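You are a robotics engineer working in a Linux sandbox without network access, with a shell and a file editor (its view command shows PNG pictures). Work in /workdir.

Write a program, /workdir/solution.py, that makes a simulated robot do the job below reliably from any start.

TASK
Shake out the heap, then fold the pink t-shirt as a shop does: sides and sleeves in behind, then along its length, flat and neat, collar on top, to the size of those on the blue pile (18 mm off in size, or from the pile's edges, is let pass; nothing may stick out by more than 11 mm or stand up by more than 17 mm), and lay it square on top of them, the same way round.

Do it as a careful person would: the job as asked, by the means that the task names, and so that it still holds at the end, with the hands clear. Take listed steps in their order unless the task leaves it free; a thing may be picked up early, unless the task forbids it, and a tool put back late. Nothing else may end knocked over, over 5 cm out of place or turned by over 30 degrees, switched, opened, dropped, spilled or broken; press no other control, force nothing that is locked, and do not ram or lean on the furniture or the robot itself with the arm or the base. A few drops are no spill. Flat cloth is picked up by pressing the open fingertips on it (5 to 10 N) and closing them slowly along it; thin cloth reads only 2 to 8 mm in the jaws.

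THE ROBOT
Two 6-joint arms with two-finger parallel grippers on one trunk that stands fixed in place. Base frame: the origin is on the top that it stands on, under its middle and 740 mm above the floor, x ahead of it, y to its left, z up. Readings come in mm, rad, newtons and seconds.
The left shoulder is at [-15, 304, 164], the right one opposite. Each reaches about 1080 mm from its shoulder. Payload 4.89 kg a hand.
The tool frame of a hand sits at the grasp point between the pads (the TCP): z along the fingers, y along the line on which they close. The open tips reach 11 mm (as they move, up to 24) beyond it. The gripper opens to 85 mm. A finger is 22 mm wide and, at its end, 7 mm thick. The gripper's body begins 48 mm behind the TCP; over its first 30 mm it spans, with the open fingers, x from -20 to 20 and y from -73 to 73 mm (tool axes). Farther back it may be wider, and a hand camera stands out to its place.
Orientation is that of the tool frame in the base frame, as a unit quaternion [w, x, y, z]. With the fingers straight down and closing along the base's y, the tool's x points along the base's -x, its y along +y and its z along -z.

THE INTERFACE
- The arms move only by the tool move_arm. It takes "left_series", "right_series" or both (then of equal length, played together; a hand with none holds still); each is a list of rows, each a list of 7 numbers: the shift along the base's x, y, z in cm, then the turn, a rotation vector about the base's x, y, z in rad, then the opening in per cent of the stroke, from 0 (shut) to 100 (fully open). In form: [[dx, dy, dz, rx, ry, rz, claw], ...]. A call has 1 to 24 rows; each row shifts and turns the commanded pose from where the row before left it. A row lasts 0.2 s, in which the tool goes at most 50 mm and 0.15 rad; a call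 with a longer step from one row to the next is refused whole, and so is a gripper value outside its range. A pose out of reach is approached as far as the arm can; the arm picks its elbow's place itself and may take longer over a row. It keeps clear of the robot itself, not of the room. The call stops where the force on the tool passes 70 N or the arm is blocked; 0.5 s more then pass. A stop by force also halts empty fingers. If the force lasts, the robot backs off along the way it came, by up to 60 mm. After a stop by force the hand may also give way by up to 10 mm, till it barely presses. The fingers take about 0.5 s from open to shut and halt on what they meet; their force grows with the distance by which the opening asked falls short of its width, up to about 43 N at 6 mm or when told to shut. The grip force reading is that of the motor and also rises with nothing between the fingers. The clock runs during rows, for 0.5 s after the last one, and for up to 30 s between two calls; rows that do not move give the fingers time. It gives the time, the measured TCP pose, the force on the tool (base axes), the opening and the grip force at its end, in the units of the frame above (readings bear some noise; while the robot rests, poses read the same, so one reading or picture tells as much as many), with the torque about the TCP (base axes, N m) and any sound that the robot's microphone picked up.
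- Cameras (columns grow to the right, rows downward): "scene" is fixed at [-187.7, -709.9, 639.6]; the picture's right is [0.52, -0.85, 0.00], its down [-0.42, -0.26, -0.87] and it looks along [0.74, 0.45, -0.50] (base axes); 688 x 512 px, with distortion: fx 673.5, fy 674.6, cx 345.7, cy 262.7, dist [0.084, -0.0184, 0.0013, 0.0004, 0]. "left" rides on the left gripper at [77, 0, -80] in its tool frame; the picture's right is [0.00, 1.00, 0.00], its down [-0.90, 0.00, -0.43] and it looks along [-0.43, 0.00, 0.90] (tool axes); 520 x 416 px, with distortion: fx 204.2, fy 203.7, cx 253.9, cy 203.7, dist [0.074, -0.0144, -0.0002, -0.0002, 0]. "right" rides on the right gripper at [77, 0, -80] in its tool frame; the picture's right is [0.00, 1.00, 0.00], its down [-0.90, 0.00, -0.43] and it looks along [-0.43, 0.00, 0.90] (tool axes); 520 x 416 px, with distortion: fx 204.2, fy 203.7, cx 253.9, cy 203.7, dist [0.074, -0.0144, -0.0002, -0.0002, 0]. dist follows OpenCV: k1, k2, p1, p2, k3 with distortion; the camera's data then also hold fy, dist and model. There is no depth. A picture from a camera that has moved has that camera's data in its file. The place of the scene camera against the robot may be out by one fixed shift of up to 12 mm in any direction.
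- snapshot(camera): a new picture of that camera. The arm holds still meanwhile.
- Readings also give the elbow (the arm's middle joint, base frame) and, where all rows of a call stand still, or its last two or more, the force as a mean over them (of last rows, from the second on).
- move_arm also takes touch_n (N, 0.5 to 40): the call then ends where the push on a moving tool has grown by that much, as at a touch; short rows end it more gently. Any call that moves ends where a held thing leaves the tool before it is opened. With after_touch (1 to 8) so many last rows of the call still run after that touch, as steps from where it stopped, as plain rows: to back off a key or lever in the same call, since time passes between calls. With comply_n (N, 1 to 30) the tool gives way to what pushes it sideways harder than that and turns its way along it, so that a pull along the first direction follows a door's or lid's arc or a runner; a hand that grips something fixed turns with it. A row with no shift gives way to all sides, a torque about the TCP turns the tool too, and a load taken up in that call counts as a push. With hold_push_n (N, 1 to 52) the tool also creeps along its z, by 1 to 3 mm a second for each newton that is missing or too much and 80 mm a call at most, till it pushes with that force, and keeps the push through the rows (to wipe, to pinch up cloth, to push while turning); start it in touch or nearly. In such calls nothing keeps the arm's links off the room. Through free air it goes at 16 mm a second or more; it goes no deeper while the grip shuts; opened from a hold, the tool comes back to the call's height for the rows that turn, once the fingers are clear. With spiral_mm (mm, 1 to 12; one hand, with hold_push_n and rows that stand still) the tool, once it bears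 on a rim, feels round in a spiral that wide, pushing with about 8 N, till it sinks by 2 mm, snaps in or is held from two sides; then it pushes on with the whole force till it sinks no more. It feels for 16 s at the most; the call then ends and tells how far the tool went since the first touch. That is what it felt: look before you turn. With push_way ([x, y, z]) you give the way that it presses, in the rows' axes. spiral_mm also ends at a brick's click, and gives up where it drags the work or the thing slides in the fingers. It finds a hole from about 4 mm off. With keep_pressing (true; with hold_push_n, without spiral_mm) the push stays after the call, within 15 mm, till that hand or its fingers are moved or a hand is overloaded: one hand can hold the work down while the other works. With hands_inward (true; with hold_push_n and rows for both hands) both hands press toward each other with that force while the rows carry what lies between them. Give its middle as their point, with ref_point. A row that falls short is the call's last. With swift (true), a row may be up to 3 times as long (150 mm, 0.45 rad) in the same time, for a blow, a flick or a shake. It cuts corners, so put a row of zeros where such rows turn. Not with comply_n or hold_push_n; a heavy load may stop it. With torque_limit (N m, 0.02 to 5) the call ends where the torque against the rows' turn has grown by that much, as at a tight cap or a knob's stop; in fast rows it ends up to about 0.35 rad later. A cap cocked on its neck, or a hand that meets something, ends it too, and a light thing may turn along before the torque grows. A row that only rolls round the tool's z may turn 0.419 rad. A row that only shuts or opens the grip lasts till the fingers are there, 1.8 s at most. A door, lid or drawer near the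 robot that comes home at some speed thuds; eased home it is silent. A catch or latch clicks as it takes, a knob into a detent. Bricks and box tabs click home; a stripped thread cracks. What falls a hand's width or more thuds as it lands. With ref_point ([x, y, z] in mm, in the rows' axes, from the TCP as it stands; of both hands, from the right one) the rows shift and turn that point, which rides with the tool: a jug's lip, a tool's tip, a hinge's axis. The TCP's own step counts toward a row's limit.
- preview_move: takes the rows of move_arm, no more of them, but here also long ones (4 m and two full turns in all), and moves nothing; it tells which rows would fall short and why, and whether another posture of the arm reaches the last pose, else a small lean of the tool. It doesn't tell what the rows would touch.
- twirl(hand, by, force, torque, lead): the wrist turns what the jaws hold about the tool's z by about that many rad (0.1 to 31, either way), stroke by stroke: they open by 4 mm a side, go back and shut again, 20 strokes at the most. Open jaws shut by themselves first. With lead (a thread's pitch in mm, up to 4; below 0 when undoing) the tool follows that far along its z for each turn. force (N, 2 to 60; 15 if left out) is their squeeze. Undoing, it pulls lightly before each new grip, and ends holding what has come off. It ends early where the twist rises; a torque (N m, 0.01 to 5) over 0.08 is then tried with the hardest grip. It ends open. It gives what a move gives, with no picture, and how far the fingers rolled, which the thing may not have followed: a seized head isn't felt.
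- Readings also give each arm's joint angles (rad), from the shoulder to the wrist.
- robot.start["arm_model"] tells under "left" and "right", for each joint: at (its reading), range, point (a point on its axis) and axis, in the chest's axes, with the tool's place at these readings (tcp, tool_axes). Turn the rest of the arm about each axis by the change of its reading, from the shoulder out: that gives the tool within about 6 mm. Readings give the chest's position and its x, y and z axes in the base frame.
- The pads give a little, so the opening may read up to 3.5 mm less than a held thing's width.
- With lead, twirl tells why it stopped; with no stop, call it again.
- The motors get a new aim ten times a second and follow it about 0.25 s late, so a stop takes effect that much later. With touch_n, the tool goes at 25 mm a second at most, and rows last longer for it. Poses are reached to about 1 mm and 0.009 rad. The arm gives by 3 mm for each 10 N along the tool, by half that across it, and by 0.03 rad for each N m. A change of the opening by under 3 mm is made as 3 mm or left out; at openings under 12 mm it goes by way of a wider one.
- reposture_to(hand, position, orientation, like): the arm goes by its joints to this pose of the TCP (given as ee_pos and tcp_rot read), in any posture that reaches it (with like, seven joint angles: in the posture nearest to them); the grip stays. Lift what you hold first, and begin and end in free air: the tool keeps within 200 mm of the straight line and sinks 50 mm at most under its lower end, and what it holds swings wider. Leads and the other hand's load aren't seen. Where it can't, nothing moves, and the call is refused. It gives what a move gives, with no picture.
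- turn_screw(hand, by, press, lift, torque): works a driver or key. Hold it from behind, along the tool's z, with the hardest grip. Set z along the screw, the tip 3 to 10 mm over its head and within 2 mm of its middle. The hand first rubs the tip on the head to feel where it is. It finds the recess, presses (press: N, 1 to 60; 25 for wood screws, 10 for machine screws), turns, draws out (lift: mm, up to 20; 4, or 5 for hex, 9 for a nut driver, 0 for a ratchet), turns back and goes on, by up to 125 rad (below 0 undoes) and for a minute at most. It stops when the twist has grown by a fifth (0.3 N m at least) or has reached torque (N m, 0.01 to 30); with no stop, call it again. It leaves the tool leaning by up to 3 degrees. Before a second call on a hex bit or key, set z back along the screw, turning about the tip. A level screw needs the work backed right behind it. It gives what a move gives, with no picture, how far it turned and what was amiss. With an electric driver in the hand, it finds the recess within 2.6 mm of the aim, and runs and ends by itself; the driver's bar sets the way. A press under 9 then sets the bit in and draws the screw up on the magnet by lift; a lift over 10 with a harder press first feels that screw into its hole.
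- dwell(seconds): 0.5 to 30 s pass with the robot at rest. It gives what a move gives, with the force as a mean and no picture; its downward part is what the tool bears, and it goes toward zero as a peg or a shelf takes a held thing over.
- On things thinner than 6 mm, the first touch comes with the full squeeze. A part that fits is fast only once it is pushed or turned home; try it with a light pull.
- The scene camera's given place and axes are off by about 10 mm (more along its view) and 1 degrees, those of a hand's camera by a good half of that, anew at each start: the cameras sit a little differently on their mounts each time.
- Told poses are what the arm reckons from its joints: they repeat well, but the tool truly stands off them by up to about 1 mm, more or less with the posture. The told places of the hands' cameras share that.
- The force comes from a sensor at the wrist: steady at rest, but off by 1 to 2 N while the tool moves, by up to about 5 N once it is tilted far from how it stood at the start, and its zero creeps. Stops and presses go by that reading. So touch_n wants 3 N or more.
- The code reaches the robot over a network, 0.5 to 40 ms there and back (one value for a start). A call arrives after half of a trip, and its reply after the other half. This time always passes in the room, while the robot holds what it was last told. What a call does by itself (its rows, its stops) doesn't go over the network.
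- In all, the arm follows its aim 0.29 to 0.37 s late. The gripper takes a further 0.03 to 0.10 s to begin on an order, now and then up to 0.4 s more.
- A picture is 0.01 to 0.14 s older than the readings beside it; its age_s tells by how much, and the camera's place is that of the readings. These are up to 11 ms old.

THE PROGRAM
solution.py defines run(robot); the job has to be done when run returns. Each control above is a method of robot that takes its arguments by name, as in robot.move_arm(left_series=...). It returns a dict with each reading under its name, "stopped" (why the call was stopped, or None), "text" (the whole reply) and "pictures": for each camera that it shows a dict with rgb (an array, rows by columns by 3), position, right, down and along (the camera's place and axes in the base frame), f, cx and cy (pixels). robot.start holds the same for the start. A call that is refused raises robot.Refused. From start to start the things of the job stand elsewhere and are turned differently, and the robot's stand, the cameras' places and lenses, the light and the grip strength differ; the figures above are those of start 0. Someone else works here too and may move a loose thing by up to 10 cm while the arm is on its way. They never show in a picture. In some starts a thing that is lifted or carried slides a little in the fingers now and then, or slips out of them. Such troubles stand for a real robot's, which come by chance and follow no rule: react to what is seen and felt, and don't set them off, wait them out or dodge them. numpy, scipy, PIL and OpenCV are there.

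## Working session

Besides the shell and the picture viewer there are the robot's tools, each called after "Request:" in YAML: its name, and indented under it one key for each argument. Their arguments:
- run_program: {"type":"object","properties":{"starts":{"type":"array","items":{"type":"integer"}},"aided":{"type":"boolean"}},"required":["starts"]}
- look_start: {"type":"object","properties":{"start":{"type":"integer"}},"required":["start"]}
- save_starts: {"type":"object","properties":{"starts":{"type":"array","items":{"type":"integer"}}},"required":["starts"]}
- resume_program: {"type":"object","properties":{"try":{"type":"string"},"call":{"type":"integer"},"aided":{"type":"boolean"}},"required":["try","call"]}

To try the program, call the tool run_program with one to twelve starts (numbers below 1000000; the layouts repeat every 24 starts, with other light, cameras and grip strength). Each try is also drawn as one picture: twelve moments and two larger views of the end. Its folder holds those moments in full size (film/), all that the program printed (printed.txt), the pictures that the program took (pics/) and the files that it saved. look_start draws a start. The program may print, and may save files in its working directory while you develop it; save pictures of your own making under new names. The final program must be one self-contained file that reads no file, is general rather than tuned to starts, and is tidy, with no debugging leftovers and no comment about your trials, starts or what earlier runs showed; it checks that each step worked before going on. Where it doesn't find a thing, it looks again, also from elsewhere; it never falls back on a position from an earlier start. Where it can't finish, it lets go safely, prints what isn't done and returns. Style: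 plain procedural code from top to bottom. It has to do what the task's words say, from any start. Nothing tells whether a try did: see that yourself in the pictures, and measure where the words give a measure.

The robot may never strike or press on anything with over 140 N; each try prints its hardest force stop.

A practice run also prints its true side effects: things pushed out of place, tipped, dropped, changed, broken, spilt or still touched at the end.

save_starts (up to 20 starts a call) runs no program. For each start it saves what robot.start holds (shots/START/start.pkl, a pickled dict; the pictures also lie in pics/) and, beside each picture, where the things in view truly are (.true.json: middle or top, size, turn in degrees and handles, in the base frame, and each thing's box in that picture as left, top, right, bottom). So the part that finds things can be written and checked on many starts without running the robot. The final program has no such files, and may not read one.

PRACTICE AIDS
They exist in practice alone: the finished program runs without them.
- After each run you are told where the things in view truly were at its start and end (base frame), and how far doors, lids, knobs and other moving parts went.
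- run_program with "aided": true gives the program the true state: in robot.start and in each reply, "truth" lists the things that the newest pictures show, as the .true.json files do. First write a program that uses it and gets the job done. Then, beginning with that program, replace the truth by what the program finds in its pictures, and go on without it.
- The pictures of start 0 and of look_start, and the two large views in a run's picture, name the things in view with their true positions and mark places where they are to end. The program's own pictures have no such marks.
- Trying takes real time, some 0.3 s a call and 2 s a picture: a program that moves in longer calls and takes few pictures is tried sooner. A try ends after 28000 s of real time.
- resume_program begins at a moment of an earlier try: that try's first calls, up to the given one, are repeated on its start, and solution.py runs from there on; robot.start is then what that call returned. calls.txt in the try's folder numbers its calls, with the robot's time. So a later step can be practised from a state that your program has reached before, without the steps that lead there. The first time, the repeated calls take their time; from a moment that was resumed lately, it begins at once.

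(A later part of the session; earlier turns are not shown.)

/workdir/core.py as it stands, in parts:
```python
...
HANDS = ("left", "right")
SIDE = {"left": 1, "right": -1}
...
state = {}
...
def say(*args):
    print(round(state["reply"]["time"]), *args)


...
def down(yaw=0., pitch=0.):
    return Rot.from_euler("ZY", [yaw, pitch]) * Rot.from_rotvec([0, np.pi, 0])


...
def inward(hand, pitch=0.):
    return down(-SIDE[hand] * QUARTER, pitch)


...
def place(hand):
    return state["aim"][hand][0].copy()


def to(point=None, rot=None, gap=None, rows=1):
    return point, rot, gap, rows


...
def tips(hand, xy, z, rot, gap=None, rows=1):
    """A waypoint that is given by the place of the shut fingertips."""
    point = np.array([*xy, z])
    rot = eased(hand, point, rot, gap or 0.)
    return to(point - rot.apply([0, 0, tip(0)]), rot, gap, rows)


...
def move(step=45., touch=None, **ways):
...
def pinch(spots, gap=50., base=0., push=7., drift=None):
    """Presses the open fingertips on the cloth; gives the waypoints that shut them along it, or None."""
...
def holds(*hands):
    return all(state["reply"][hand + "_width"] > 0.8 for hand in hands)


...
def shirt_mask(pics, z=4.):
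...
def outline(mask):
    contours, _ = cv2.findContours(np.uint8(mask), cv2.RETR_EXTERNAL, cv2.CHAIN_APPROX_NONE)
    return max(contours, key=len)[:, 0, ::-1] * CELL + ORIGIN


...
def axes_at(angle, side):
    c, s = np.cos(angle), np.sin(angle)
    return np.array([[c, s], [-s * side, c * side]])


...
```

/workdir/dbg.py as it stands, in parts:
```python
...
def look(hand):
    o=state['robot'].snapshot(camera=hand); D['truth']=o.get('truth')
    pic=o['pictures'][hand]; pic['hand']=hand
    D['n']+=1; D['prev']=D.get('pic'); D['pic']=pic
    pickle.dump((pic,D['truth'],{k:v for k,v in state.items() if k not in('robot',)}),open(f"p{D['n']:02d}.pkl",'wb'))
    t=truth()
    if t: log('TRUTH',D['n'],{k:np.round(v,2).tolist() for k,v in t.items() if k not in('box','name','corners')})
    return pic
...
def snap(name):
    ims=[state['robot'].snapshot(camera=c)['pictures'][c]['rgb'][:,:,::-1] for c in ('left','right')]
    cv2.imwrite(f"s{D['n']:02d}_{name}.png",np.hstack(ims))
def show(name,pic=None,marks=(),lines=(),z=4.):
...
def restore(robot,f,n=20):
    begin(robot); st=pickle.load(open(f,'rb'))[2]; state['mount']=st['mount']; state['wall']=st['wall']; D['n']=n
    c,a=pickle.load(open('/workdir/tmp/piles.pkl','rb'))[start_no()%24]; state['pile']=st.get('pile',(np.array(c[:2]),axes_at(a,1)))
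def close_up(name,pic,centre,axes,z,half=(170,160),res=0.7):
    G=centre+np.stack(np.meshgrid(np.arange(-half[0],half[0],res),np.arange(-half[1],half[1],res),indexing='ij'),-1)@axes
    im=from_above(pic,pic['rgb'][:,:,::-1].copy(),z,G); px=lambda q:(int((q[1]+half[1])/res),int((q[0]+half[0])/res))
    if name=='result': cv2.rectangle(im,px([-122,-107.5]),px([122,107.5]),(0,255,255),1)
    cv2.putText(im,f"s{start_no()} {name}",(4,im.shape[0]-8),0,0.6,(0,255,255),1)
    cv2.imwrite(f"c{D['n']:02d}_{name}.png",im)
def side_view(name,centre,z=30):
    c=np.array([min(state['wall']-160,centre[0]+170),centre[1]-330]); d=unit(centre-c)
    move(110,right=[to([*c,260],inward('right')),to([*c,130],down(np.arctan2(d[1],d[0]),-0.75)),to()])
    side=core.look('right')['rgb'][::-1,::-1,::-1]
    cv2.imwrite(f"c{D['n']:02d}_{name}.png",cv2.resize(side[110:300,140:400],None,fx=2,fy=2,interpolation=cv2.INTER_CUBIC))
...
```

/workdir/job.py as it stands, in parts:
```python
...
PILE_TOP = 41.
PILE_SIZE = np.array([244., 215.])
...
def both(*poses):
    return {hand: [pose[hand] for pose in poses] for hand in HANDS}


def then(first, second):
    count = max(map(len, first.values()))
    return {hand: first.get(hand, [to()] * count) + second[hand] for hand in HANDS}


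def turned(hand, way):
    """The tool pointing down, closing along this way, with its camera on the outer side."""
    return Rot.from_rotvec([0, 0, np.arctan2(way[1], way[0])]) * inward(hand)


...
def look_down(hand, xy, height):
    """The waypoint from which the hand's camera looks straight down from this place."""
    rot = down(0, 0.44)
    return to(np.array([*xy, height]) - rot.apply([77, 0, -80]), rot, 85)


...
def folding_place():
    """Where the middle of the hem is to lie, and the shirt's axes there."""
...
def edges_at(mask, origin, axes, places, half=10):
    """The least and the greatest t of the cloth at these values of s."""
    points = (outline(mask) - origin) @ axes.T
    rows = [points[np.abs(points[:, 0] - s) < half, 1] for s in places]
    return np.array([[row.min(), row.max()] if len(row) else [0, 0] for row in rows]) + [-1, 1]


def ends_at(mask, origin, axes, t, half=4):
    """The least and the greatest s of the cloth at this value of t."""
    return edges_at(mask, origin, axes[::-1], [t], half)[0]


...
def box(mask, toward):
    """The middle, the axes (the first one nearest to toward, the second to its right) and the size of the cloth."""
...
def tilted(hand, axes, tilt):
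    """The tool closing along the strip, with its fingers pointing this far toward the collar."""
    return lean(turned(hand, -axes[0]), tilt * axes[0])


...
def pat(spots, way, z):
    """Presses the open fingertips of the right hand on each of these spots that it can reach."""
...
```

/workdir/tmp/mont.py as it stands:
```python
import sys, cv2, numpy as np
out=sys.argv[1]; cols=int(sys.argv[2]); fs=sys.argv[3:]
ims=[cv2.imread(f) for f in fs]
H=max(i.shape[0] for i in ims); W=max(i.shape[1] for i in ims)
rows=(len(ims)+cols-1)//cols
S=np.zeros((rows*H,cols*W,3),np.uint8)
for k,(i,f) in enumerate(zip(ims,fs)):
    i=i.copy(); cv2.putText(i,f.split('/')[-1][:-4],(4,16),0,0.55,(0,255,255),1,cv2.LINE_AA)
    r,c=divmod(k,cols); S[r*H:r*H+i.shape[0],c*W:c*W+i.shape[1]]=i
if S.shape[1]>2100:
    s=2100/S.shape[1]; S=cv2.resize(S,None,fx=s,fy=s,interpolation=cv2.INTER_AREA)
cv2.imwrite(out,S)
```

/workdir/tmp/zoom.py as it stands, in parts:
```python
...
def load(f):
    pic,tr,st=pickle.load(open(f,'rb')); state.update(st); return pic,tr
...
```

Request:
run_program:
  starts: [2,3,6,9,11,16,22,23]

```text
start 2: the program ran to its end; ended at 19 s after 167 calls; force stops 0; side effects: none; picture: runs/040_start2/film.png
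truly, at the start (base frame, mm): pink t-shirt middle [400.0, -235.0, 35.0], its own corners (two of the hem, then the upper outer ends) [[319.0, -240.0, 2.0], [392.0, -213.0, 1.0], [428.0, -331.0, 1.0], [331.0, -170.0, 3.0]], the middle of its top edge [498.0, -275.0, 2.0], 17% lying open; folded blue t-shirt middle [196.0, 188.0, 31.0], turned -110.0 degrees; folded blue t-shirt middle [206.0, 190.0, 10.0], turned -112.0 degrees
truly, at the end (base frame, mm): pink t-shirt middle [400.0, -235.0, 35.0], its own corners (two of the hem, then the upper outer ends) [[319.0, -240.0, 2.0], [392.0, -213.0, 1.0], [428.0, -331.0, 1.0], [331.0, -170.0, 3.0]], the middle of its top edge [498.0, -275.0, 2.0], 17% lying open; folded blue t-shirt middle [196.0, 188.0, 31.0], turned -110.0 degrees; folded blue t-shirt middle [206.0, 190.0, 10.0], turned -112.0 degrees
start 2 [196. 188.] -20
u -120
0.6 ['Lb16', '.', '.', '.', '.']
0.8 ['Lb12', '.', '.', '.', '.']
1.0 ['Lb12', '.', '.', '.', '.']
1.2 ['Lb21', '.', '.', '.', '.']
u -105
0.6 ['.', '.', '.', '.', '.']
0.8 ['.', '.', '.', '.', '.']
1.0 ['.', '.', '.', '.', '.']
1.2 ['.', '.', '.', '.', '.']
park [330, 780, 380, 0.7] [47.1, 360.7, 585.0]
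across [0, 0] ['Ro50', 'Ro31', 'Ro45', '.', '.', '.']
across [0, 0.25] ['Ro23', 'Ro7', 'Ro22', '.', '.', '.']
across [0, 0.5] ['Ro34', 'Ro24', '.', '.', 'Rb19', 'Rb18']
across [-0.25, 0] ['Ro48', 'Ro24', 'Ro15', '.', '.', '.']
across [-0.5, 0] ['Ro44', 'Ro17', '.', '.', '.', '.']
along [0, 0] ['Ro94', 'Ro72', 'Ro31', '.', '.', '.']
along [0, 0.25] ['Ro54', 'Ro42', 'Ro8', '.', '.', '.']
along [0, 0.5] ['.', '.', '.', '.', 'Rb19', 'Rb18']
along [-0.25, 0] ['Ro87', 'Ro60', 'Ro6', '.', '.', '.']
along [-0.5, 0] ['Ro78', 'Ro43', '.', '.', '.', '.']
park [60, 800, 380, 1.4] [113.8, 299.9, 568.0]
across [0, 0] ['.', '.', '.', '.', '.', '.']
across [0, 0.25] ['.', '.', '.', '.', '.', '.']
across [0, 0.5] ['.', '.', '.', '.', 'Rb19', 'Rb18']
across [-0.25, 0] ['.', '.', '.', '.', '.', '.']
across [-0.5, 0] ['.', '.', '.', '.', '.', '.']
along [0, 0] ['.', '.', '.', '.', '.', '.']
along [0, 0.25] ['.', '.', '.', '.', '.', '.']
along [0, 0.5] ['.', '.', '.', '.', 'Rb19', 'Rb18']
along [-0.25, 0] ['.', '.', '.', '.', '.', '.']
along [-0.5, 0] ['.', '.', '.', '.', '.', '.']

start 3: the program ran to its end; ended at 16 s after 167 calls; force stops 0; side effects: none; picture: runs/040_start3/film.png
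truly, at the start (base frame, mm): pink t-shirt middle [364.0, -376.0, 35.0], its own corners (two of the hem, then the upper outer ends) [[287.0, -352.0, 2.0], [365.0, -353.0, 1.0], [355.0, -476.0, 1.0], [324.0, -290.0, 3.0]], the middle of its top edge [441.0, -450.0, 2.0], 17% lying open
truly, at the end (base frame, mm): pink t-shirt middle [364.0, -376.0, 35.0], its own corners (two of the hem, then the upper outer ends) [[287.0, -352.0, 2.0], [365.0, -353.0, 1.0], [355.0, -476.0, 1.0], [324.0, -290.0, 3.0]], the middle of its top edge [441.0, -450.0, 2.0], 17% lying open; folded blue t-shirt middle [122.0, 183.0, 31.0], turned -92.0 degrees; folded blue t-shirt middle [131.0, 185.0, 10.0], turned -94.0 degrees
start 3 [122. 183.] -2
u -120
0.6 ['Lb78', 'Lb59', 'Lb24', 'Lb21', 'Lb93']
0.8 ['Lb81', 'Lb66', 'Lb47', 'Lb15', 'Lb20']
1.0 ['Lb6', 'Lb72', 'Lb58', 'Lb39', 'Lb11']
1.2 ['Lb10', 'Lb77', 'Lb66', 'Lb52', 'Lb35']
u -105
0.6 ['Lb64', 'Lb44', 'Lb36', 'Lb15', '.']
0.8 ['Lb66', 'Lb52', 'Lb31', 'Lb35', 'Lb9']
1.0 ['Lb70', 'Lb58', 'Lb43', 'Lb23', 'Lb32']
1.2 ['Lb4', 'Lb64', 'Lb53', 'Lb39', 'Lb20']
park [330, 780, 380, 0.7] [46.8, 361.0, 584.9]
across [0, 0] ['.', '.', 'Ro33', 'Ro42', '.', 'Rb54']
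across [0, 0.25] ['.', '.', '.', 'Ro16', 'Rb9', 'Rb43']
across [0, 0.5] ['Rb19', '.', '.', '.', 'Rb9', 'Rb56']
across [-0.25, 0] ['.', '.', 'Ro49', 'Ro38', '.', '.']
across [-0.5, 0] ['.', 'Ro60', 'Ro58', 'Ro28', '.', '.']
along [0, 0] ['.', '.', 'Ro33', 'Ro33', '.', 'Rb54']
along [0, 0.25] ['.', '.', '.', '.', 'Rb10', 'Rb57']
along [0, 0.5] ['Rb25', '.', '.', '.', 'Rb13', 'Rb4']
along [-0.25, 0] ['.', '.', 'Ro40', 'Ro24', '.', '.']
along [-0.5, 0] ['.', 'Ro36', 'Ro41', '.', '.', '.']
park [60, 800, 380, 1.4] [113.9, 298.1, 568.0]
across [0, 0] ['.', '.', '.', '.', '.', 'Rb50']
across [0, 0.25] ['.', '.', '.', '.', 'Rb9', 'Rb39']
across [0, 0.5] ['Rb18', '.', '.', '.', 'Rb9', 'Rb58']
across [-0.25, 0] ['.', '.', '.', '.', '.', '.']
across [-0.5, 0] ['.', '.', '.', '.', '.', '.']
along [0, 0] ['.', '.', '.', '.', '.', 'Rb51']
along [0, 0.25] ['.', '.', '.', '.', 'Rb10', 'Rb58']
along [0, 0.5] ['Rb24', '.', '.', '.', 'Rb11', 'Rb61']
along [-0.25, 0] ['.', '.', '.', '.', '.', '.']
along [-0.5, 0] ['.', '.', '.', '.', '.', '.']

start 6: the program ran to its end; ended at 16 s after 167 calls; force stops 0; side effects: none; picture: runs/040_start6/film.png
truly, at the start (base frame, mm): pink t-shirt middle [405.0, -296.0, 35.0], its own corners (two of the hem, then the upper outer ends) [[330.0, -324.0, 2.0], [392.0, -277.0, 1.0], [460.0, -380.0, 1.0], [320.0, -254.0, 3.0]], the middle of its top edge [511.0, -307.0, 2.0], 17% lying open
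truly, at the end (base frame, mm): pink t-shirt middle [405.0, -296.0, 35.0], its own corners (two of the hem, then the upper outer ends) [[330.0, -324.0, 2.0], [392.0, -277.0, 1.0], [460.0, -380.0, 1.0], [320.0, -254.0, 3.0]], the middle of its top edge [511.0, -307.0, 2.0], 17% lying open; folded blue t-shirt middle [219.0, 204.0, 31.0], turned -61.0 degrees; folded blue t-shirt middle [225.0, 212.0, 10.0], turned -63.0 degrees
start 6 [219. 204.] 29
u -120
0.6 ['Lb65', 'Lb27', 'Lb98', 'Lb54', '.']
0.8 ['Lb76', 'Lb53', 'Lb26', 'Lb93', '.']
1.0 ['Lb5', 'Lb67', 'Lb43', 'Lb24', 'Lb70']
1.2 ['Lb12', 'Lb77', 'Lb62', 'Lb37', 'Lb20']
u -105
0.6 ['Lb53', 'Lb28', 'Lb90', 'Lb39', '.']
0.8 ['Lb64', 'Lb40', 'Lb26', 'Lb83', '.']
1.0 ['Lb70', 'Lb55', 'Lb32', 'Lb23', '.']
1.2 ['Lb7', 'Lb64', 'Lb50', 'Lb24', 'Lb18']
park [330, 780, 380, 0.7] [46.1, 361.0, 585.1]
across [0, 0] ['.', '.', 'Ro67', 'Ro75', '.', '.']
across [0, 0.25] ['.', '.', 'Ro47', 'Ro52', '.', '.']
across [0, 0.5] ['.', '.', 'Ro17', 'Ro25', '.', '.']
across [-0.25, 0] ['.', 'Ro36', 'Ro76', 'Ro73', '.', '.']
across [-0.5, 0] ['Ro42', 'Ro64', 'Ro84', 'Ro69', '.', '.']
along [0, 0] ['.', '.', 'Ro62', 'Ro64', '.', '.']
along [0, 0.25] ['.', '.', 'Ro33', 'Ro36', '.', '.']
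along [0, 0.5] ['.', '.', '.', 'Ro55', '.', '.']
along [-0.25, 0] ['.', 'Ro52', 'Ro64', 'Ro53', '.', '.']
along [-0.5, 0] ['Ro35', 'Ro66', 'Ro66', 'Ro27', '.', '.']
park [60, 800, 380, 1.4] [115.0, 298.1, 567.9]
across [0, 0] ['.', '.', '.', '.', '.', '.']
across [0, 0.25] ['.', '.', '.', '.', '.', '.']
across [0, 0.5] ['.', '.', '.', '.', '.', '.']
across [-0.25, 0] ['.', '.', '.', '.', '.', '.']
across [-0.5, 0] ['.', '.', '.', '.', '.', '.']
along [0, 0] ['.', '.', '.', '.', '.', '.']
along [0, 0.25] ['.', '.', '.', '.', '.', '.']
along [0, 0.5] ['.', '.', '.', '.', '.', '.']
along [-0.25, 0] ['.', '.', '.', '.', '.', '.']
along [-0.5, 0] ['.', '.', '.', '.', '.', '.']

start 9: the program ran to its end; ended at 16 s after 167 calls; force stops 0; side effects: none; picture: runs/040_start9/film.png
truly, at the start (base frame, mm): pink t-shirt middle [299.0, -353.0, 35.0], its own corners (two of the hem, then the upper outer ends) [[220.0, -335.0, 2.0], [298.0, -330.0, 1.0], [297.0, -453.0, 1.0], [252.0, -271.0, 3.0]], the middle of its top edge [380.0, -421.0, 2.0], 18% lying open
truly, at the end (base frame, mm): pink t-shirt middle [299.0, -353.0, 35.0], its own corners (two of the hem, then the upper outer ends) [[220.0, -335.0, 2.0], [298.0, -330.0, 1.0], [297.0, -453.0, 1.0], [252.0, -271.0, 3.0]], the middle of its top edge [380.0, -421.0, 2.0], 18% lying open; folded blue t-shirt middle [98.0, 199.0, 31.0], turned -77.0 degrees; folded blue t-shirt middle [108.0, 211.0, 10.0], turned -80.0 degrees
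start 9 [ 98. 199.] 13
u -120
0.6 ['Lb71', 'Lb70', 'Lb66', 'Lb63', 'Lb52']
0.8 ['Lb71', 'Lb68', 'Lb66', 'Lb64', 'Lb57']
1.0 ['Lb70', 'Lb68', 'Lb67', 'Lb64', 'Lb61']
1.2 ['Lb70', 'Lb69', 'Lb67', 'Lb66', 'Lb63']
u -105
0.6 ['Lb138', 'Lb134', 'Lb132', 'Lb126', 'Lb35']
0.8 ['Lb134', 'Lb133', 'Lb130', 'Lb126', 'Lb48']
1.0 ['Lb132', 'Lb130', 'Lb129', 'Lb57', 'Lb53']
1.2 ['Lb63', 'Lb61', 'Lb60', 'Lb58', 'Lb55']
park [330, 780, 380, 0.7] [45.9, 360.8, 585.2]
across [0, 0] ['.', '.', 'Ro5', 'Ro15', '.', 'Rb60']
across [0, 0.25] ['.', '.', '.', 'Ro59', 'Rb12', '.']
across [0, 0.5] ['Rb29', 'Rb5', '.', 'Ro38', 'Rb50', 'Rb47']
across [-0.25, 0] ['.', '.', 'Ro55', 'Ro24', '.', '.']
across [-0.5, 0] ['.', 'Ro12', 'Ro13', 'Ro32', '.', '.']
along [0, 0] ['.', '.', '.', 'Ro74', '.', 'Rb59']
along [0, 0.25] ['.', '.', '.', 'Ro49', 'Rb14', '.']
along [0, 0.5] ['Rb38', 'Rb4', '.', 'Ro19', 'Rb50', 'Rb4']
along [-0.25, 0] ['.', '.', 'Ro42', 'Ro77', '.', '.']
along [-0.5, 0] ['.', 'Ro46', 'Ro70', 'Ro79', '.', '.']
park [60, 800, 380, 1.4] [113.0, 298.1, 568.0]
across [0, 0] ['.', '.', '.', '.', '.', 'Rb60']
across [0, 0.25] ['.', '.', '.', '.', 'Rb12', '.']
across [0, 0.5] ['Rb29', 'Rb5', '.', '.', 'Rb50', 'Rb47']
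across [-0.25, 0] ['.', '.', '.', '.', '.', '.']
across [-0.5, 0] ['.', '.', '.', '.', '.', '.']
along [0, 0] ['.', '.', '.', '.', '.', 'Rb59']
along [0, 0.25] ['.', '.', '.', '.', 'Rb14', '.']
along [0, 0.5] ['Rb38', 'Rb4', '.', '.', 'Rb50', 'Rb4']
along [-0.25, 0] ['.', '.', '.', '.', '.', '.']
along [-0.5, 0] ['.', '.', '.', '.', '.', '.']

start 11: the program ran to its end; ended at 15 s after 167 calls; force stops 0; side effects: none; picture: runs/040_start11/film.png
truly, at the start (base frame, mm): pink t-shirt middle [415.0, -355.0, 35.0], its own corners (two of the hem, then the upper outer ends) [[340.0, -383.0, 2.0], [402.0, -336.0, 1.0], [470.0, -439.0, 1.0], [330.0, -312.0, 3.0]], the middle of its top edge [521.0, -366.0, 2.0], 18% lying open
truly, at the end (base frame, mm): pink t-shirt middle [415.0, -355.0, 35.0], its own corners (two of the hem, then the upper outer ends) [[340.0, -383.0, 2.0], [402.0, -336.0, 1.0], [470.0, -439.0, 1.0], [330.0, -312.0, 3.0]], the middle of its top edge [521.0, -366.0, 2.0], 18% lying open; folded blue t-shirt middle [185.0, 197.0, 31.0], turned -110.0 degrees; folded blue t-shirt middle [195.0, 199.0, 10.0], turned -113.0 degrees
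start 11 [185. 197.] -20
u -120
0.6 ['Lb27', 'Lb7', '.', '.', '.']
0.8 ['Lb26', 'Lb3', '.', '.', '.']
1.0 ['Lb30', 'Lb3', '.', '.', '.']
1.2 ['Lb36', 'Lb11', '.', '.', '.']
u -105
0.6 ['Lb15', '.', '.', '.', '.']
0.8 ['Lb9', '.', '.', '.', '.']
1.0 ['Lb8', '.', '.', '.', '.']
1.2 ['Lb15', '.', '.', '.', '.']
park [330, 780, 380, 0.7] [47.1, 361.0, 585.0]
across [0, 0] ['Ro59', 'Ro43', 'Ro13', '.', '.', '.']
across [0, 0.25] ['Ro33', 'Ro20', 'Ro38', '.', '.', 'Rb8']
across [0, 0.5] ['Ro46', 'Ro39', 'Ro8', '.', 'Rb56', 'Rb59']
across [-0.25, 0] ['Ro58', 'Ro37', 'Ro45', '.', '.', '.']
across [-0.5, 0] ['Ro56', 'Ro30', 'Ro4', '.', '.', '.']
along [0, 0] ['Ro103', 'Ro82', 'Ro44', '.', '.', '.']
along [0, 0.25] ['Ro65', 'Ro52', 'Ro21', '.', '.', 'Rb9']
along [0, 0.5] ['.', '.', '.', '.', 'Rb56', 'Rb61']
along [-0.25, 0] ['Ro97', 'Ro71', 'Ro22', '.', '.', '.']
along [-0.5, 0] ['Ro90', 'Ro58', 'Ro5', '.', '.', '.']
park [60, 800, 380, 1.4] [114.0, 297.9, 567.9]
across [0, 0] ['Ro12', '.', '.', '.', '.', '.']
across [0, 0.25] ['.', '.', '.', '.', '.', 'Rb8']
across [0, 0.5] ['.', '.', '.', '.', 'Rb56', 'Rb59']
across [-0.25, 0] ['.', '.', '.', '.', '.', '.']
across [-0.5, 0] ['.', '.', '.', '.', '.', '.']
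along [0, 0] ['Ro58', '.', '.', '.', '.', '.']
along [0, 0.25] ['.', '.', '.', '.', '.', 'Rb9']
along [0, 0.5] ['.', '.', '.', '.', 'Rb56', 'Rb61']
along [-0.25, 0] ['.', '.', '.', '.', '.', '.']
along [-0.5, 0] ['.', '.', '.', '.', '.', '.']

start 16: the program ran to its end; ended at 14 s after 167 calls; force stops 0; side effects: none; picture: runs/040_start16/film.png
truly, at the start (base frame, mm): pink t-shirt middle [261.0, -343.0, 35.0], its own corners (two of the hem, then the upper outer ends) [[185.0, -317.0, 2.0], [263.0, -320.0, 1.0], [249.0, -443.0, 1.0], [224.0, -257.0, 3.0]], the middle of its top edge [335.0, -420.0, 2.0], 17% lying open
truly, at the end (base frame, mm): pink t-shirt middle [261.0, -343.0, 35.0], its own corners (two of the hem, then the upper outer ends) [[185.0, -317.0, 2.0], [263.0, -320.0, 1.0], [249.0, -443.0, 1.0], [224.0, -257.0, 3.0]], the middle of its top edge [335.0, -420.0, 2.0], 17% lying open; folded blue t-shirt middle [73.0, 204.0, 31.0], turned -81.0 degrees; folded blue t-shirt middle [85.0, 216.0, 10.0], turned -83.0 degrees
start 16 [ 73. 204.] 9
u -120
0.6 ['Lb80', 'Lb80', 'Lb80', 'Lb80', 'Lb81']
0.8 ['Lb78', 'Lb78', 'Lb78', 'Lb79', 'Lb79']
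1.0 ['Lb77', 'Lb77', 'Lb77', 'Lb77', 'Lb78']
1.2 ['Lb76', 'Lb76', 'Lb76', 'Lb76', 'Lb77']
u -105
0.6 ['Lb145', 'Lb145', 'Lb145', 'Lb146', 'Lb73']
0.8 ['Lb142', 'Lb141', 'Lb142', 'Lb142', 'Lb72']
1.0 ['Lb139', 'Lb139', 'Lb139', 'Lb70', 'Lb71']
1.2 ['Lb69', 'Lb68', 'Lb69', 'Lb69', 'Lb70']
park [330, 780, 380, 0.7] [46.1, 362.0, 585.0]
across [0, 0] ['.', '.', 'Ro12', 'Ro9', '.', 'Rb32']
across [0, 0.25] ['.', '.', '.', 'Ro53', 'Rb40', 'Rb17']
across [0, 0.5] ['Rb54', 'Rb9', '.', 'Ro33', 'Rb29', 'Rb12']
across [-0.25, 0] ['.', '.', 'Ro56', 'Ro21', '.', '.']
across [-0.5, 0] ['.', 'Ro17', 'Ro22', 'Ro30', '.', '.']
along [0, 0] ['.', '.', 'Ro51', 'Ro73', '.', 'Rb32']
along [0, 0.25] ['.', '.', '.', 'Ro48', 'Rb47', 'Rb19']
along [0, 0.5] ['Rb70', 'Rb13', '.', 'Ro15', 'Rb40', 'Rb17']
along [-0.25, 0] ['.', '.', 'Ro39', 'Ro79', '.', '.']
along [-0.5, 0] ['.', 'Ro47', 'Ro62', 'Ro81', '.', '.']
park [60, 800, 380, 1.4] [111.0, 297.9, 568.0]
across [0, 0] ['.', '.', '.', '.', '.', 'Rb32']
across [0, 0.25] ['.', '.', '.', '.', 'Rb40', 'Rb17']
across [0, 0.5] ['Rb54', 'Rb9', '.', '.', 'Rb29', 'Rb12']
across [-0.25, 0] ['.', '.', 'Ro50', '.', '.', '.']
across [-0.5, 0] ['.', '.', 'Ro61', '.', '.', '.']
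along [0, 0] ['.', '.', '.', '.', '.', 'Rb32']
along [0, 0.25] ['.', '.', '.', '.', 'Rb47', 'Rb19']
along [0, 0.5] ['Rb70', 'Rb13', '.', '.', 'Rb40', 'Rb17']
along [-0.25, 0] ['.', '.', '.', '.', '.', '.']
along [-0.5, 0] ['.', '.', '.', '.', '.', '.']

start 22: the program ran to its end; ended at 13 s after 167 calls; force stops 0; side effects: none; picture: runs/040_start22/film.png
truly, at the start (base frame, mm): pink t-shirt middle [318.0, -286.0, 35.0], its own corners (two of the hem, then the upper outer ends) [[238.0, -272.0, 2.0], [316.0, -263.0, 1.0], [323.0, -386.0, 1.0], [266.0, -206.0, 3.0]], the middle of its top edge [404.0, -348.0, 2.0], 17% lying open
truly, at the end (base frame, mm): pink t-shirt middle [318.0, -286.0, 35.0], its own corners (two of the hem, then the upper outer ends) [[238.0, -272.0, 2.0], [316.0, -263.0, 1.0], [323.0, -386.0, 1.0], [266.0, -206.0, 3.0]], the middle of its top edge [404.0, -348.0, 2.0], 17% lying open; folded blue t-shirt middle [96.0, 204.0, 31.0], turned -87.0 degrees; folded blue t-shirt middle [105.0, 210.0, 10.0], turned -90.0 degrees
start 22 [ 96. 204.] 3
u -120
0.6 ['Lb45', 'Lb38', 'Lb28', 'Lb9', 'Lb30']
0.8 ['Lb45', 'Lb40', 'Lb32', 'Lb21', 'Lb82']
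1.0 ['Lb47', 'Lb42', 'Lb36', 'Lb28', 'Lb17']
1.2 ['Lb48', 'Lb44', 'Lb39', 'Lb33', 'Lb26']
u -105
0.6 ['Lb110', 'Lb103', 'Lb91', 'Lb67', 'Lb28']
0.8 ['Lb109', 'Lb103', 'Lb96', 'Lb83', 'Lb60']
1.0 ['Lb110', 'Lb104', 'Lb98', 'Lb20', 'Lb7']
1.2 ['Lb41', 'Lb37', 'Lb33', 'Lb26', 'Lb17']
park [330, 780, 380, 0.7] [45.9, 359.1, 584.0]
across [0, 0] ['.', '.', 'Ro19', 'Ro17', '.', 'Rb18']
across [0, 0.25] ['.', '.', '.', 'Ro55', 'Rb28', 'Rb12']
across [0, 0.5] ['Rb34', '.', '.', 'Ro30', 'Rb24', 'Rb8']
across [-0.25, 0] ['.', 'Ro12', 'Ro51', 'Ro23', '.', '.']
across [-0.5, 0] ['Ro75', 'Ro7', 'Ro6', 'Ro26', '.', '.']
along [0, 0] ['.', '.', 'Ro4', 'Ro64', '.', 'Rb20']
along [0, 0.25] ['.', '.', '.', 'Ro38', 'Rb32', 'Rb15']
along [0, 0.5] ['Rb45', '.', '.', '.', 'Rb32', 'Rb17']
along [-0.25, 0] ['.', 'Ro35', 'Ro61', 'Ro64', '.', '.']
along [-0.5, 0] ['Ro20', 'Ro39', 'Ro72', 'Ro63', '.', '.']
park [60, 800, 380, 1.4] [113.9, 298.1, 568.1]
across [0, 0] ['.', '.', '.', '.', '.', 'Rb18']
across [0, 0.25] ['.', '.', '.', '.', 'Rb28', 'Rb12']
across [0, 0.5] ['Rb34', '.', '.', '.', 'Rb24', 'Rb8']
across [-0.25, 0] ['.', '.', '.', '.', '.', '.']
across [-0.5, 0] ['.', '.', '.', '.', '.', '.']
along [0, 0] ['.', '.', '.', '.', '.', 'Rb20']
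along [0, 0.25] ['.', '.', '.', '.', 'Rb32', 'Rb15']
along [0, 0.5] ['Rb45', '.', '.', '.', 'Rb32', 'Rb17']
along [-0.25, 0] ['.', '.', '.', '.', '.', '.']
along [-0.5, 0] ['.', '.', '.', '.', '.', '.']

start 23: the program ran to its end; ended at 17 s after 167 calls; force stops 0; side effects: none; picture: runs/040_start23/film.png
truly, at the start (base frame, mm): pink t-shirt middle [326.0, -318.0, 35.0], its own corners (two of the hem, then the upper outer ends) [[247.0, -331.0, 2.0], [317.0, -297.0, 1.0], [364.0, -411.0, 1.0], [251.0, -260.0, 3.0]], the middle of its top edge [428.0, -349.0, 2.0], 17% lying open
truly, at the end (base frame, mm): pink t-shirt middle [326.0, -318.0, 35.0], its own corners (two of the hem, then the upper outer ends) [[247.0, -331.0, 2.0], [317.0, -297.0, 1.0], [364.0, -411.0, 1.0], [251.0, -260.0, 3.0]], the middle of its top edge [428.0, -349.0, 2.0], 17% lying open; folded blue t-shirt middle [116.0, 202.0, 31.0], turned -95.0 degrees; folded blue t-shirt middle [125.0, 201.0, 10.0], turned -97.0 degrees
start 23 [116. 202.] -5
u -120
0.6 ['Lb5', 'Lb71', 'Lb51', 'Lb9', 'Lb21']
0.8 ['Lb7', 'Lb76', 'Lb61', 'Lb43', 'Lb15']
1.0 ['Lb11', 'Lb79', 'Lb69', 'Lb56', 'Lb39']
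1.2 ['Lb14', 'Lb7', 'Lb75', 'Lb65', 'Lb53']
u -105
0.6 ['Lb71', 'Lb56', 'Lb33', 'Lb31', 'Lb14']
0.8 ['Lb72', 'Lb60', 'Lb46', 'Lb25', 'Lb33']
1.0 ['Lb74', 'Lb65', 'Lb55', 'Lb41', 'Lb22']
1.2 ['Lb9', 'Lb70', 'Lb60', 'Lb50', 'Lb38']
park [330, 780, 380, 0.7] [45.8, 360.8, 585.0]
across [0, 0] ['Ro10', 'Ro19', 'Ro60', 'Ro9', '.', 'Rb8']
across [0, 0.25] ['.', '.', 'Ro32', 'Ro36', 'Rb16', 'Rb14']
across [0, 0.5] ['Rb45', '.', '.', 'Ro6', 'Rb24', 'Rb10']
across [-0.25, 0] ['Ro23', 'Ro40', 'Ro12', 'Ro5', '.', '.']
across [-0.5, 0] ['Ro62', 'Ro60', 'Ro20', 'Ro51', '.', '.']
along [0, 0] ['.', 'Ro56', 'Ro59', 'Ro49', '.', 'Rb8']
along [0, 0.25] ['.', '.', 'Ro14', 'Ro21', 'Rb17', 'Rb15']
along [0, 0.5] ['Rb43', '.', '.', '.', 'Rb32', 'Rb22']
along [-0.25, 0] ['Ro61', 'Ro39', 'Ro62', 'Ro40', '.', '.']
along [-0.5, 0] ['Ro25', 'Ro71', 'Ro62', 'Ro19', '.', '.']
park [60, 800, 380, 1.4] [114.0, 299.1, 567.9]
across [0, 0] ['Ro25', 'Ro49', '.', '.', '.', 'Rb8']
across [0, 0.25] ['.', '.', '.', '.', 'Rb16', 'Rb14']
across [0, 0.5] ['Rb45', '.', '.', '.', 'Rb24', 'Rb10']
across [-0.25, 0] ['Ro50', 'Ro38', '.', '.', '.', '.']
across [-0.5, 0] ['Ro60', '.', '.', '.', '.', '.']
along [0, 0] ['.', '.', '.', '.', '.', 'Rb8']
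along [0, 0.25] ['.', '.', '.', '.', 'Rb17', 'Rb15']
along [0, 0.5] ['Rb43', '.', '.', '.', 'Rb32', 'Rb22']
along [-0.25, 0] ['.', '.', '.', '.', '.', '.']
along [-0.5, 0] ['.', '.', '.', '.', '.', '.']
```

```bash
cd /workdir; python3 -c "
import pickle,numpy as np
np.set_printoptions(precision=2,suppress=True)
M=pickle.load(open('shots/0/start.pkl','rb'))['arm_model']
for h in M:
    print(h)
    for k,v in M[h].items(): print(' ',k,np.array(v).round(2).tolist())
"; python3 - <<'EOF'
import pickle
s=pickle.load(open('/workdir/shots/0/start.pkl','rb')); print(s['text'][:3000])
EOF
python3 tmp/mont.py tmp/m.png 3 $(ls runs/040_start9/film/*.png | sed -n '5,10p')
```

```text
left
  at [0.58, 0.46, 0.0, 1.1, 1.56, 1.57, 0.57]
  range [[-2.97, 2.97], [-1.66, 1.95], [0.0, 0.0], [0.03, 2.86], [-1.15, 4.76], [-2.97, 2.97], [-3.05, 3.05]]
  point [[60.0, 420.0, 0.0], [-15.3, 304.3, 0.0], [-15.3, 304.3, 0.0], [214.4, 311.1, 380.8], [542.9, 97.3, 385.3], [473.6, -9.1, 385.3], [557.2, -64.0, 285.3]]
  axis [[0.0, 0.0, -1.0], [0.55, 0.84, 0.0], [0.0, 0.0, 0.0], [0.55, 0.84, 0.0], [-0.55, -0.84, 0.0], [0.84, -0.55, -0.0], [0.0, 0.0, 1.0]]
time: 0.0
left_ee_pos: [557.0, -64.1, 307.2]
left_tcp_rot: [-0.001, 0.002, 1.0, -0.001]
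left_contact_force: [0.0, 0.0, 0.0]
left_torque: [0.0, 0.0, 0.0]
left_width: 85.3
left_finger_force: 0.0
left_joint angles: [0.578, 0.461, 0.0, 1.1, 1.559, 1.567, 0.572]
left_elbow: [213.9, 310.9, 545.1]
right_ee_pos: [471.7, -649.3, 270.9]
right_tcp_rot: [0.001, 0.0, 1.0, 0.0]
right_contact_force: [0.0, 0.0, 0.0]
right_torque: [0.0, 0.0, 0.0]
right_width: 85.3
right_finger_force: 0.0
right_joint angles: [-0.796, -0.079, 0.0, 1.841, 1.765, 1.571, -0.798]
right_elbow: [41.9, -391.1, 588.0]
chest position: [0.1, 0.1, 164.2]
chest axes: [[1.0, 0.0, 0.0], [0.0, 1.0, 0.0], [0.0, 0.0, 1.0]]Traceback (most recent call last):
  File "<string>", line 7, in <module>
    for k,v in M[h].items(): print(' ',k,np.array(v).round(2).tolist())
                                         ~~~~~~~~~~~~~~~~~^^^
numpy._core._exceptions._UFuncOutputCastingError: Cannot cast ufunc 'multiply' output from dtype('float64') to dtype('bool') with casting rule 'same_kind'
```

View /workdir/tmp/m.png

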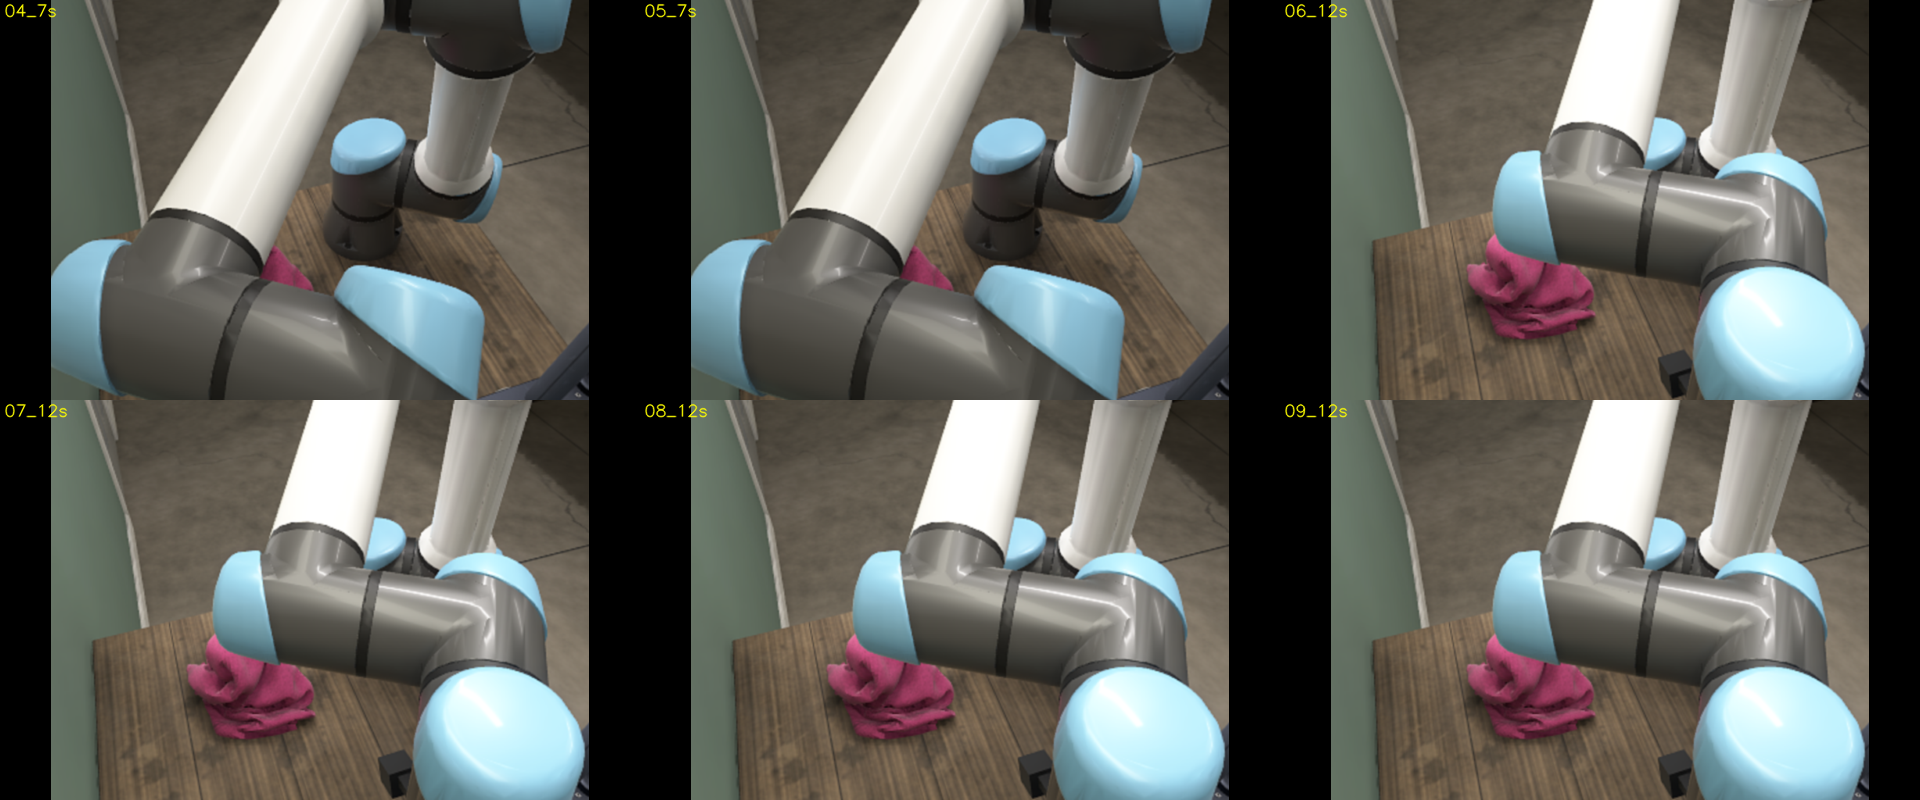

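```bash
cd /workdir; cat tmp/ed.py; cat > tmp/routeF.py <<'EOF'
def take_by_fold(mask):
    """Takes the packet by the corners of its fold and lifts it; gives its axes, the length that hangs and the hands' span."""
    middle, axes, size = box(mask, folding_place()[1][0])
    origin = middle - size[0] / 2 * axes[0]
    across = dict(zip(HANDS, edges_at(mask, origin, axes, [35])[0, ::-1] + [-28, 28]))
    spots = {hand: origin + np.array([ends_at(mask, origin, axes, t, 10)[0] + 10, t]) @ axes for hand, t in across.items()}
    move(110, **{hand: tips(hand, spots[hand] + [0, 40 * SIDE[hand]], 190, tilted(hand, axes, 0.1), 40) for hand in HANDS})
    closing = pinch({hand: (spots[hand], tilted(hand, axes, 0.25)) for hand in HANDS}, 40, -1., drift=axes[0])
    if not closing:
        return None
    hang = size[0] - 30
    lifts = [{hand: tips(hand, spots[hand] + ahead * axes[0], z, tilted(hand, axes, 0)) for hand in HANDS}
             for ahead, z in ((30, 50), (60, 120), (100, 200), (120, hang + 70))]
    if not move(45, **then(closing, both(*lifts))) or not holds(*HANDS):
        return None
    return axes, hang, across["left"] - across["right"] + 2


def lay_before_pile(axes, hang, span, end=50.):
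    centre, (along, _) = state["pile"]
    first, last = np.arctan2(*-axes[0][::-1]), np.arctan2(*along[::-1])
    start = np.mean([place(hand) for hand in HANDS], 0)[:2]
    out = centre + (end + 260) * along

    def pose(xy, z, angle=last, rows=1):
        frame = axes_at(angle, 1)
        return {hand: tips(hand, xy + SIDE[hand] * span / 2 * frame[1], z, turned(hand, frame[0]), rows=rows) for hand in HANDS}

    if not move(45, **both(*(pose(start + (out - start) * share, hang + 70, first + (last - first) * min(1.3 * share, 1))
                             for share in np.linspace(0, 1, 8)[1:]), pose(out, hang + 15, rows=5))) or not holds(*HANDS):
        return False
    snap("carry")
    if not move(35, **both(pose(out - 90 * along, hang - 40), pose(centre + (end + 35) * along, PILE_TOP + 30),
                           pose(centre + end * along, PILE_TOP + 12, rows=2))) or not holds(*HANDS):
        return False
    move(45, **{hand: [to(gap=26, rows=3), to(place(hand) + [*(-25 * along), 5], rows=2), to(place(hand) + [*(-20 * along), 90])]
                for hand in HANDS})
    return True


def park_left():
    move(110, left=[to([*place("left")[:2], 220]), to([state["wall"] - 170, 520, 330], down(), 85), to([330, 760, 330], down(0.7)),
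                    to([60, 820, 300], down(1.4))], right=to([*place("right")[:2], 220]))


def look_at_pile(ahead=60, height=400):
    centre, axes = state["pile"]
    move(110, right=[look_down("right", [max(centre[0] + ahead, 180), centre[1] - 20], height), to()])
    return look("right")


def draw_home(mask):
    centre, axes = state["pile"]
    axes = axes * [[1], [-1]]
    fold = ends_at(mask, centre, axes, 0, 40)[0]
    t = edges_at(mask, centre, axes, [fold + 35])[0].mean()
    fold = ends_at(mask, centre, axes, t, 10)[0]
    say("fold at", fold, t)
    spot = centre + np.array([fold + 10, t]) @ axes
    move(110, right=tips("right", spot, 190, tilted("right", axes, 0.25), 40))
    ways = pinch({"right": (spot, tilted("right", axes, 0.25))}, 40, PILE_TOP - 1, drift=axes[0])
    if not ways:
        return False

    def at(u, z, gap=None, rows=1):
        return tips("right", centre + u * axes[0], PILE_TOP + z, tilted("right", axes, 0), gap, rows)

    move(25, right=ways["right"] + [tips("right", spot + 5 * axes[0], PILE_TOP + 10, tilted("right", axes, 0.25)), at(-98, 10), at(-98, 10)])
    done = holds("right")
    snap("drag")
    move(45, right=[to(gap=24, rows=3), at(-125, 10, rows=3), at(-125, 100)])
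    return done
EOF
cat > solution.py <<'EOF'
import sys
sys.path.insert(0,'/workdir')
from dbg import *
from job import *
import job
from dbg import look, show
exec(open('/workdir/tmp/routeF.py').read())
def report(pic):
    centre, axes = state["pile"]; mask=shirt_mask([pic],PILE_TOP+15); close_up('result',pic,centre+30*axes[0],axes,PILE_TOP+15,(230,160)) if 0 else show("result", pic, centre, axes, PILE_TOP + 15)
    points = (outline(mask) - centre) @ axes.T
    middle, own, size = box(mask, axes[0])
    say("low", points.min(0) - 1 + PILE_SIZE / 2, "high", points.max(0) + 1 - PILE_SIZE / 2, "size", size, "angle", np.degrees(np.arcsin(own[0] @ axes[1])).round(1))
def run(robot):
    restore(robot,'/workdir/runs/035_start11/p22.pkl',40)
    pic=look('right'); mask=shirt_mask([pic],12.)
    held=take_by_fold(mask)
    if not held: return
    print(lay_before_pile(*held))
    park_left()
    centre, axes = state["pile"]
    pic=look_at_pile(150); close_up('before',pic,centre+100*axes[0],axes,45,(230,160))
    print(draw_home(shirt_mask([pic],PILE_TOP+8)))
    report(look_at_pile()); side_view('side',centre)
    move(100,right=to([*place('right')[:2],260],inward('right')))
    pat([centre + np.array([s, t]) @ axes for s in (-105,-45,20,85) for t in (-72, 0, 72)], -axes[1], PILE_TOP)
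    report(look_at_pile()); side_view('side',centre)
EOF
```

```text
import re
class F:
    def __init__(s,f): s.f=f; s.t=open(f).read()
    def sub(s,name,new):
        m=re.search(r'^def '+name+r'\(.*?(?=^def |^[A-Z_]+ = |\Z)',s.t,re.S|re.M); assert m,name
        s.t=s.t[:m.start()]+(new.strip('\n')+'\n\n\n' if new else '')+s.t[m.end():]
    def rep(s,a,b):
        assert s.t.count(a)==1,(s.t.count(a),a); s.t=s.t.replace(a,b)
    def save(s): open(s.f,'w').write(s.t.rstrip('\n')+'\n')
```

Request:
resume_program:
  try: "035_start11"
  call: 96
  aided: true

```text
start 11: the program ran to its end; ended at 261 s after 41 calls; force stops 0; side effects: none; picture: runs/041_start11/film.png
truly, at the start (base frame, mm): pink t-shirt middle [415.0, -355.0, 35.0], its own corners (two of the hem, then the upper outer ends) [[340.0, -383.0, 2.0], [402.0, -336.0, 1.0], [470.0, -439.0, 1.0], [330.0, -312.0, 3.0]], the middle of its top edge [521.0, -366.0, 2.0], 18% lying open
truly, at the end (base frame, mm): pink t-shirt middle [312.0, 150.0, 33.0], its own corners (two of the hem, then the upper outer ends) [[430.0, 188.0, 6.0], [375.0, 54.0, 9.0], [363.0, 179.0, 12.0], [331.0, 117.0, 5.0]], the middle of its top edge [422.0, 97.0, 2.0], 28% lying open; folded blue t-shirt middle [185.0, 197.0, 31.0], turned -110.0 degrees; folded blue t-shirt middle [195.0, 199.0, 10.0], turned -113.0 degrees
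True
227 fold at 20.34830109276083 1.015082554571194
229.5 ['right hand out of reach, approached as far as the arm can: row 7 (row 7: the arm would meet the other arm; short by 7.0 mm and 0.157 rad)']
230.4 ['right hand out of reach, approached as far as the arm can: row 1 (row 1: the arm would meet the other arm; short by 16.0 mm and 0.262 rad)']
False
   top 70.0
233 low [143.9  -1.2] high [124.5   0.1] size [223.6 216.5] angle -1.3
237 pats 11
   top 69.0
258 low [145.4  -3.1] high [126.4  -0.8] size [224.  217.8] angle -0.9
```

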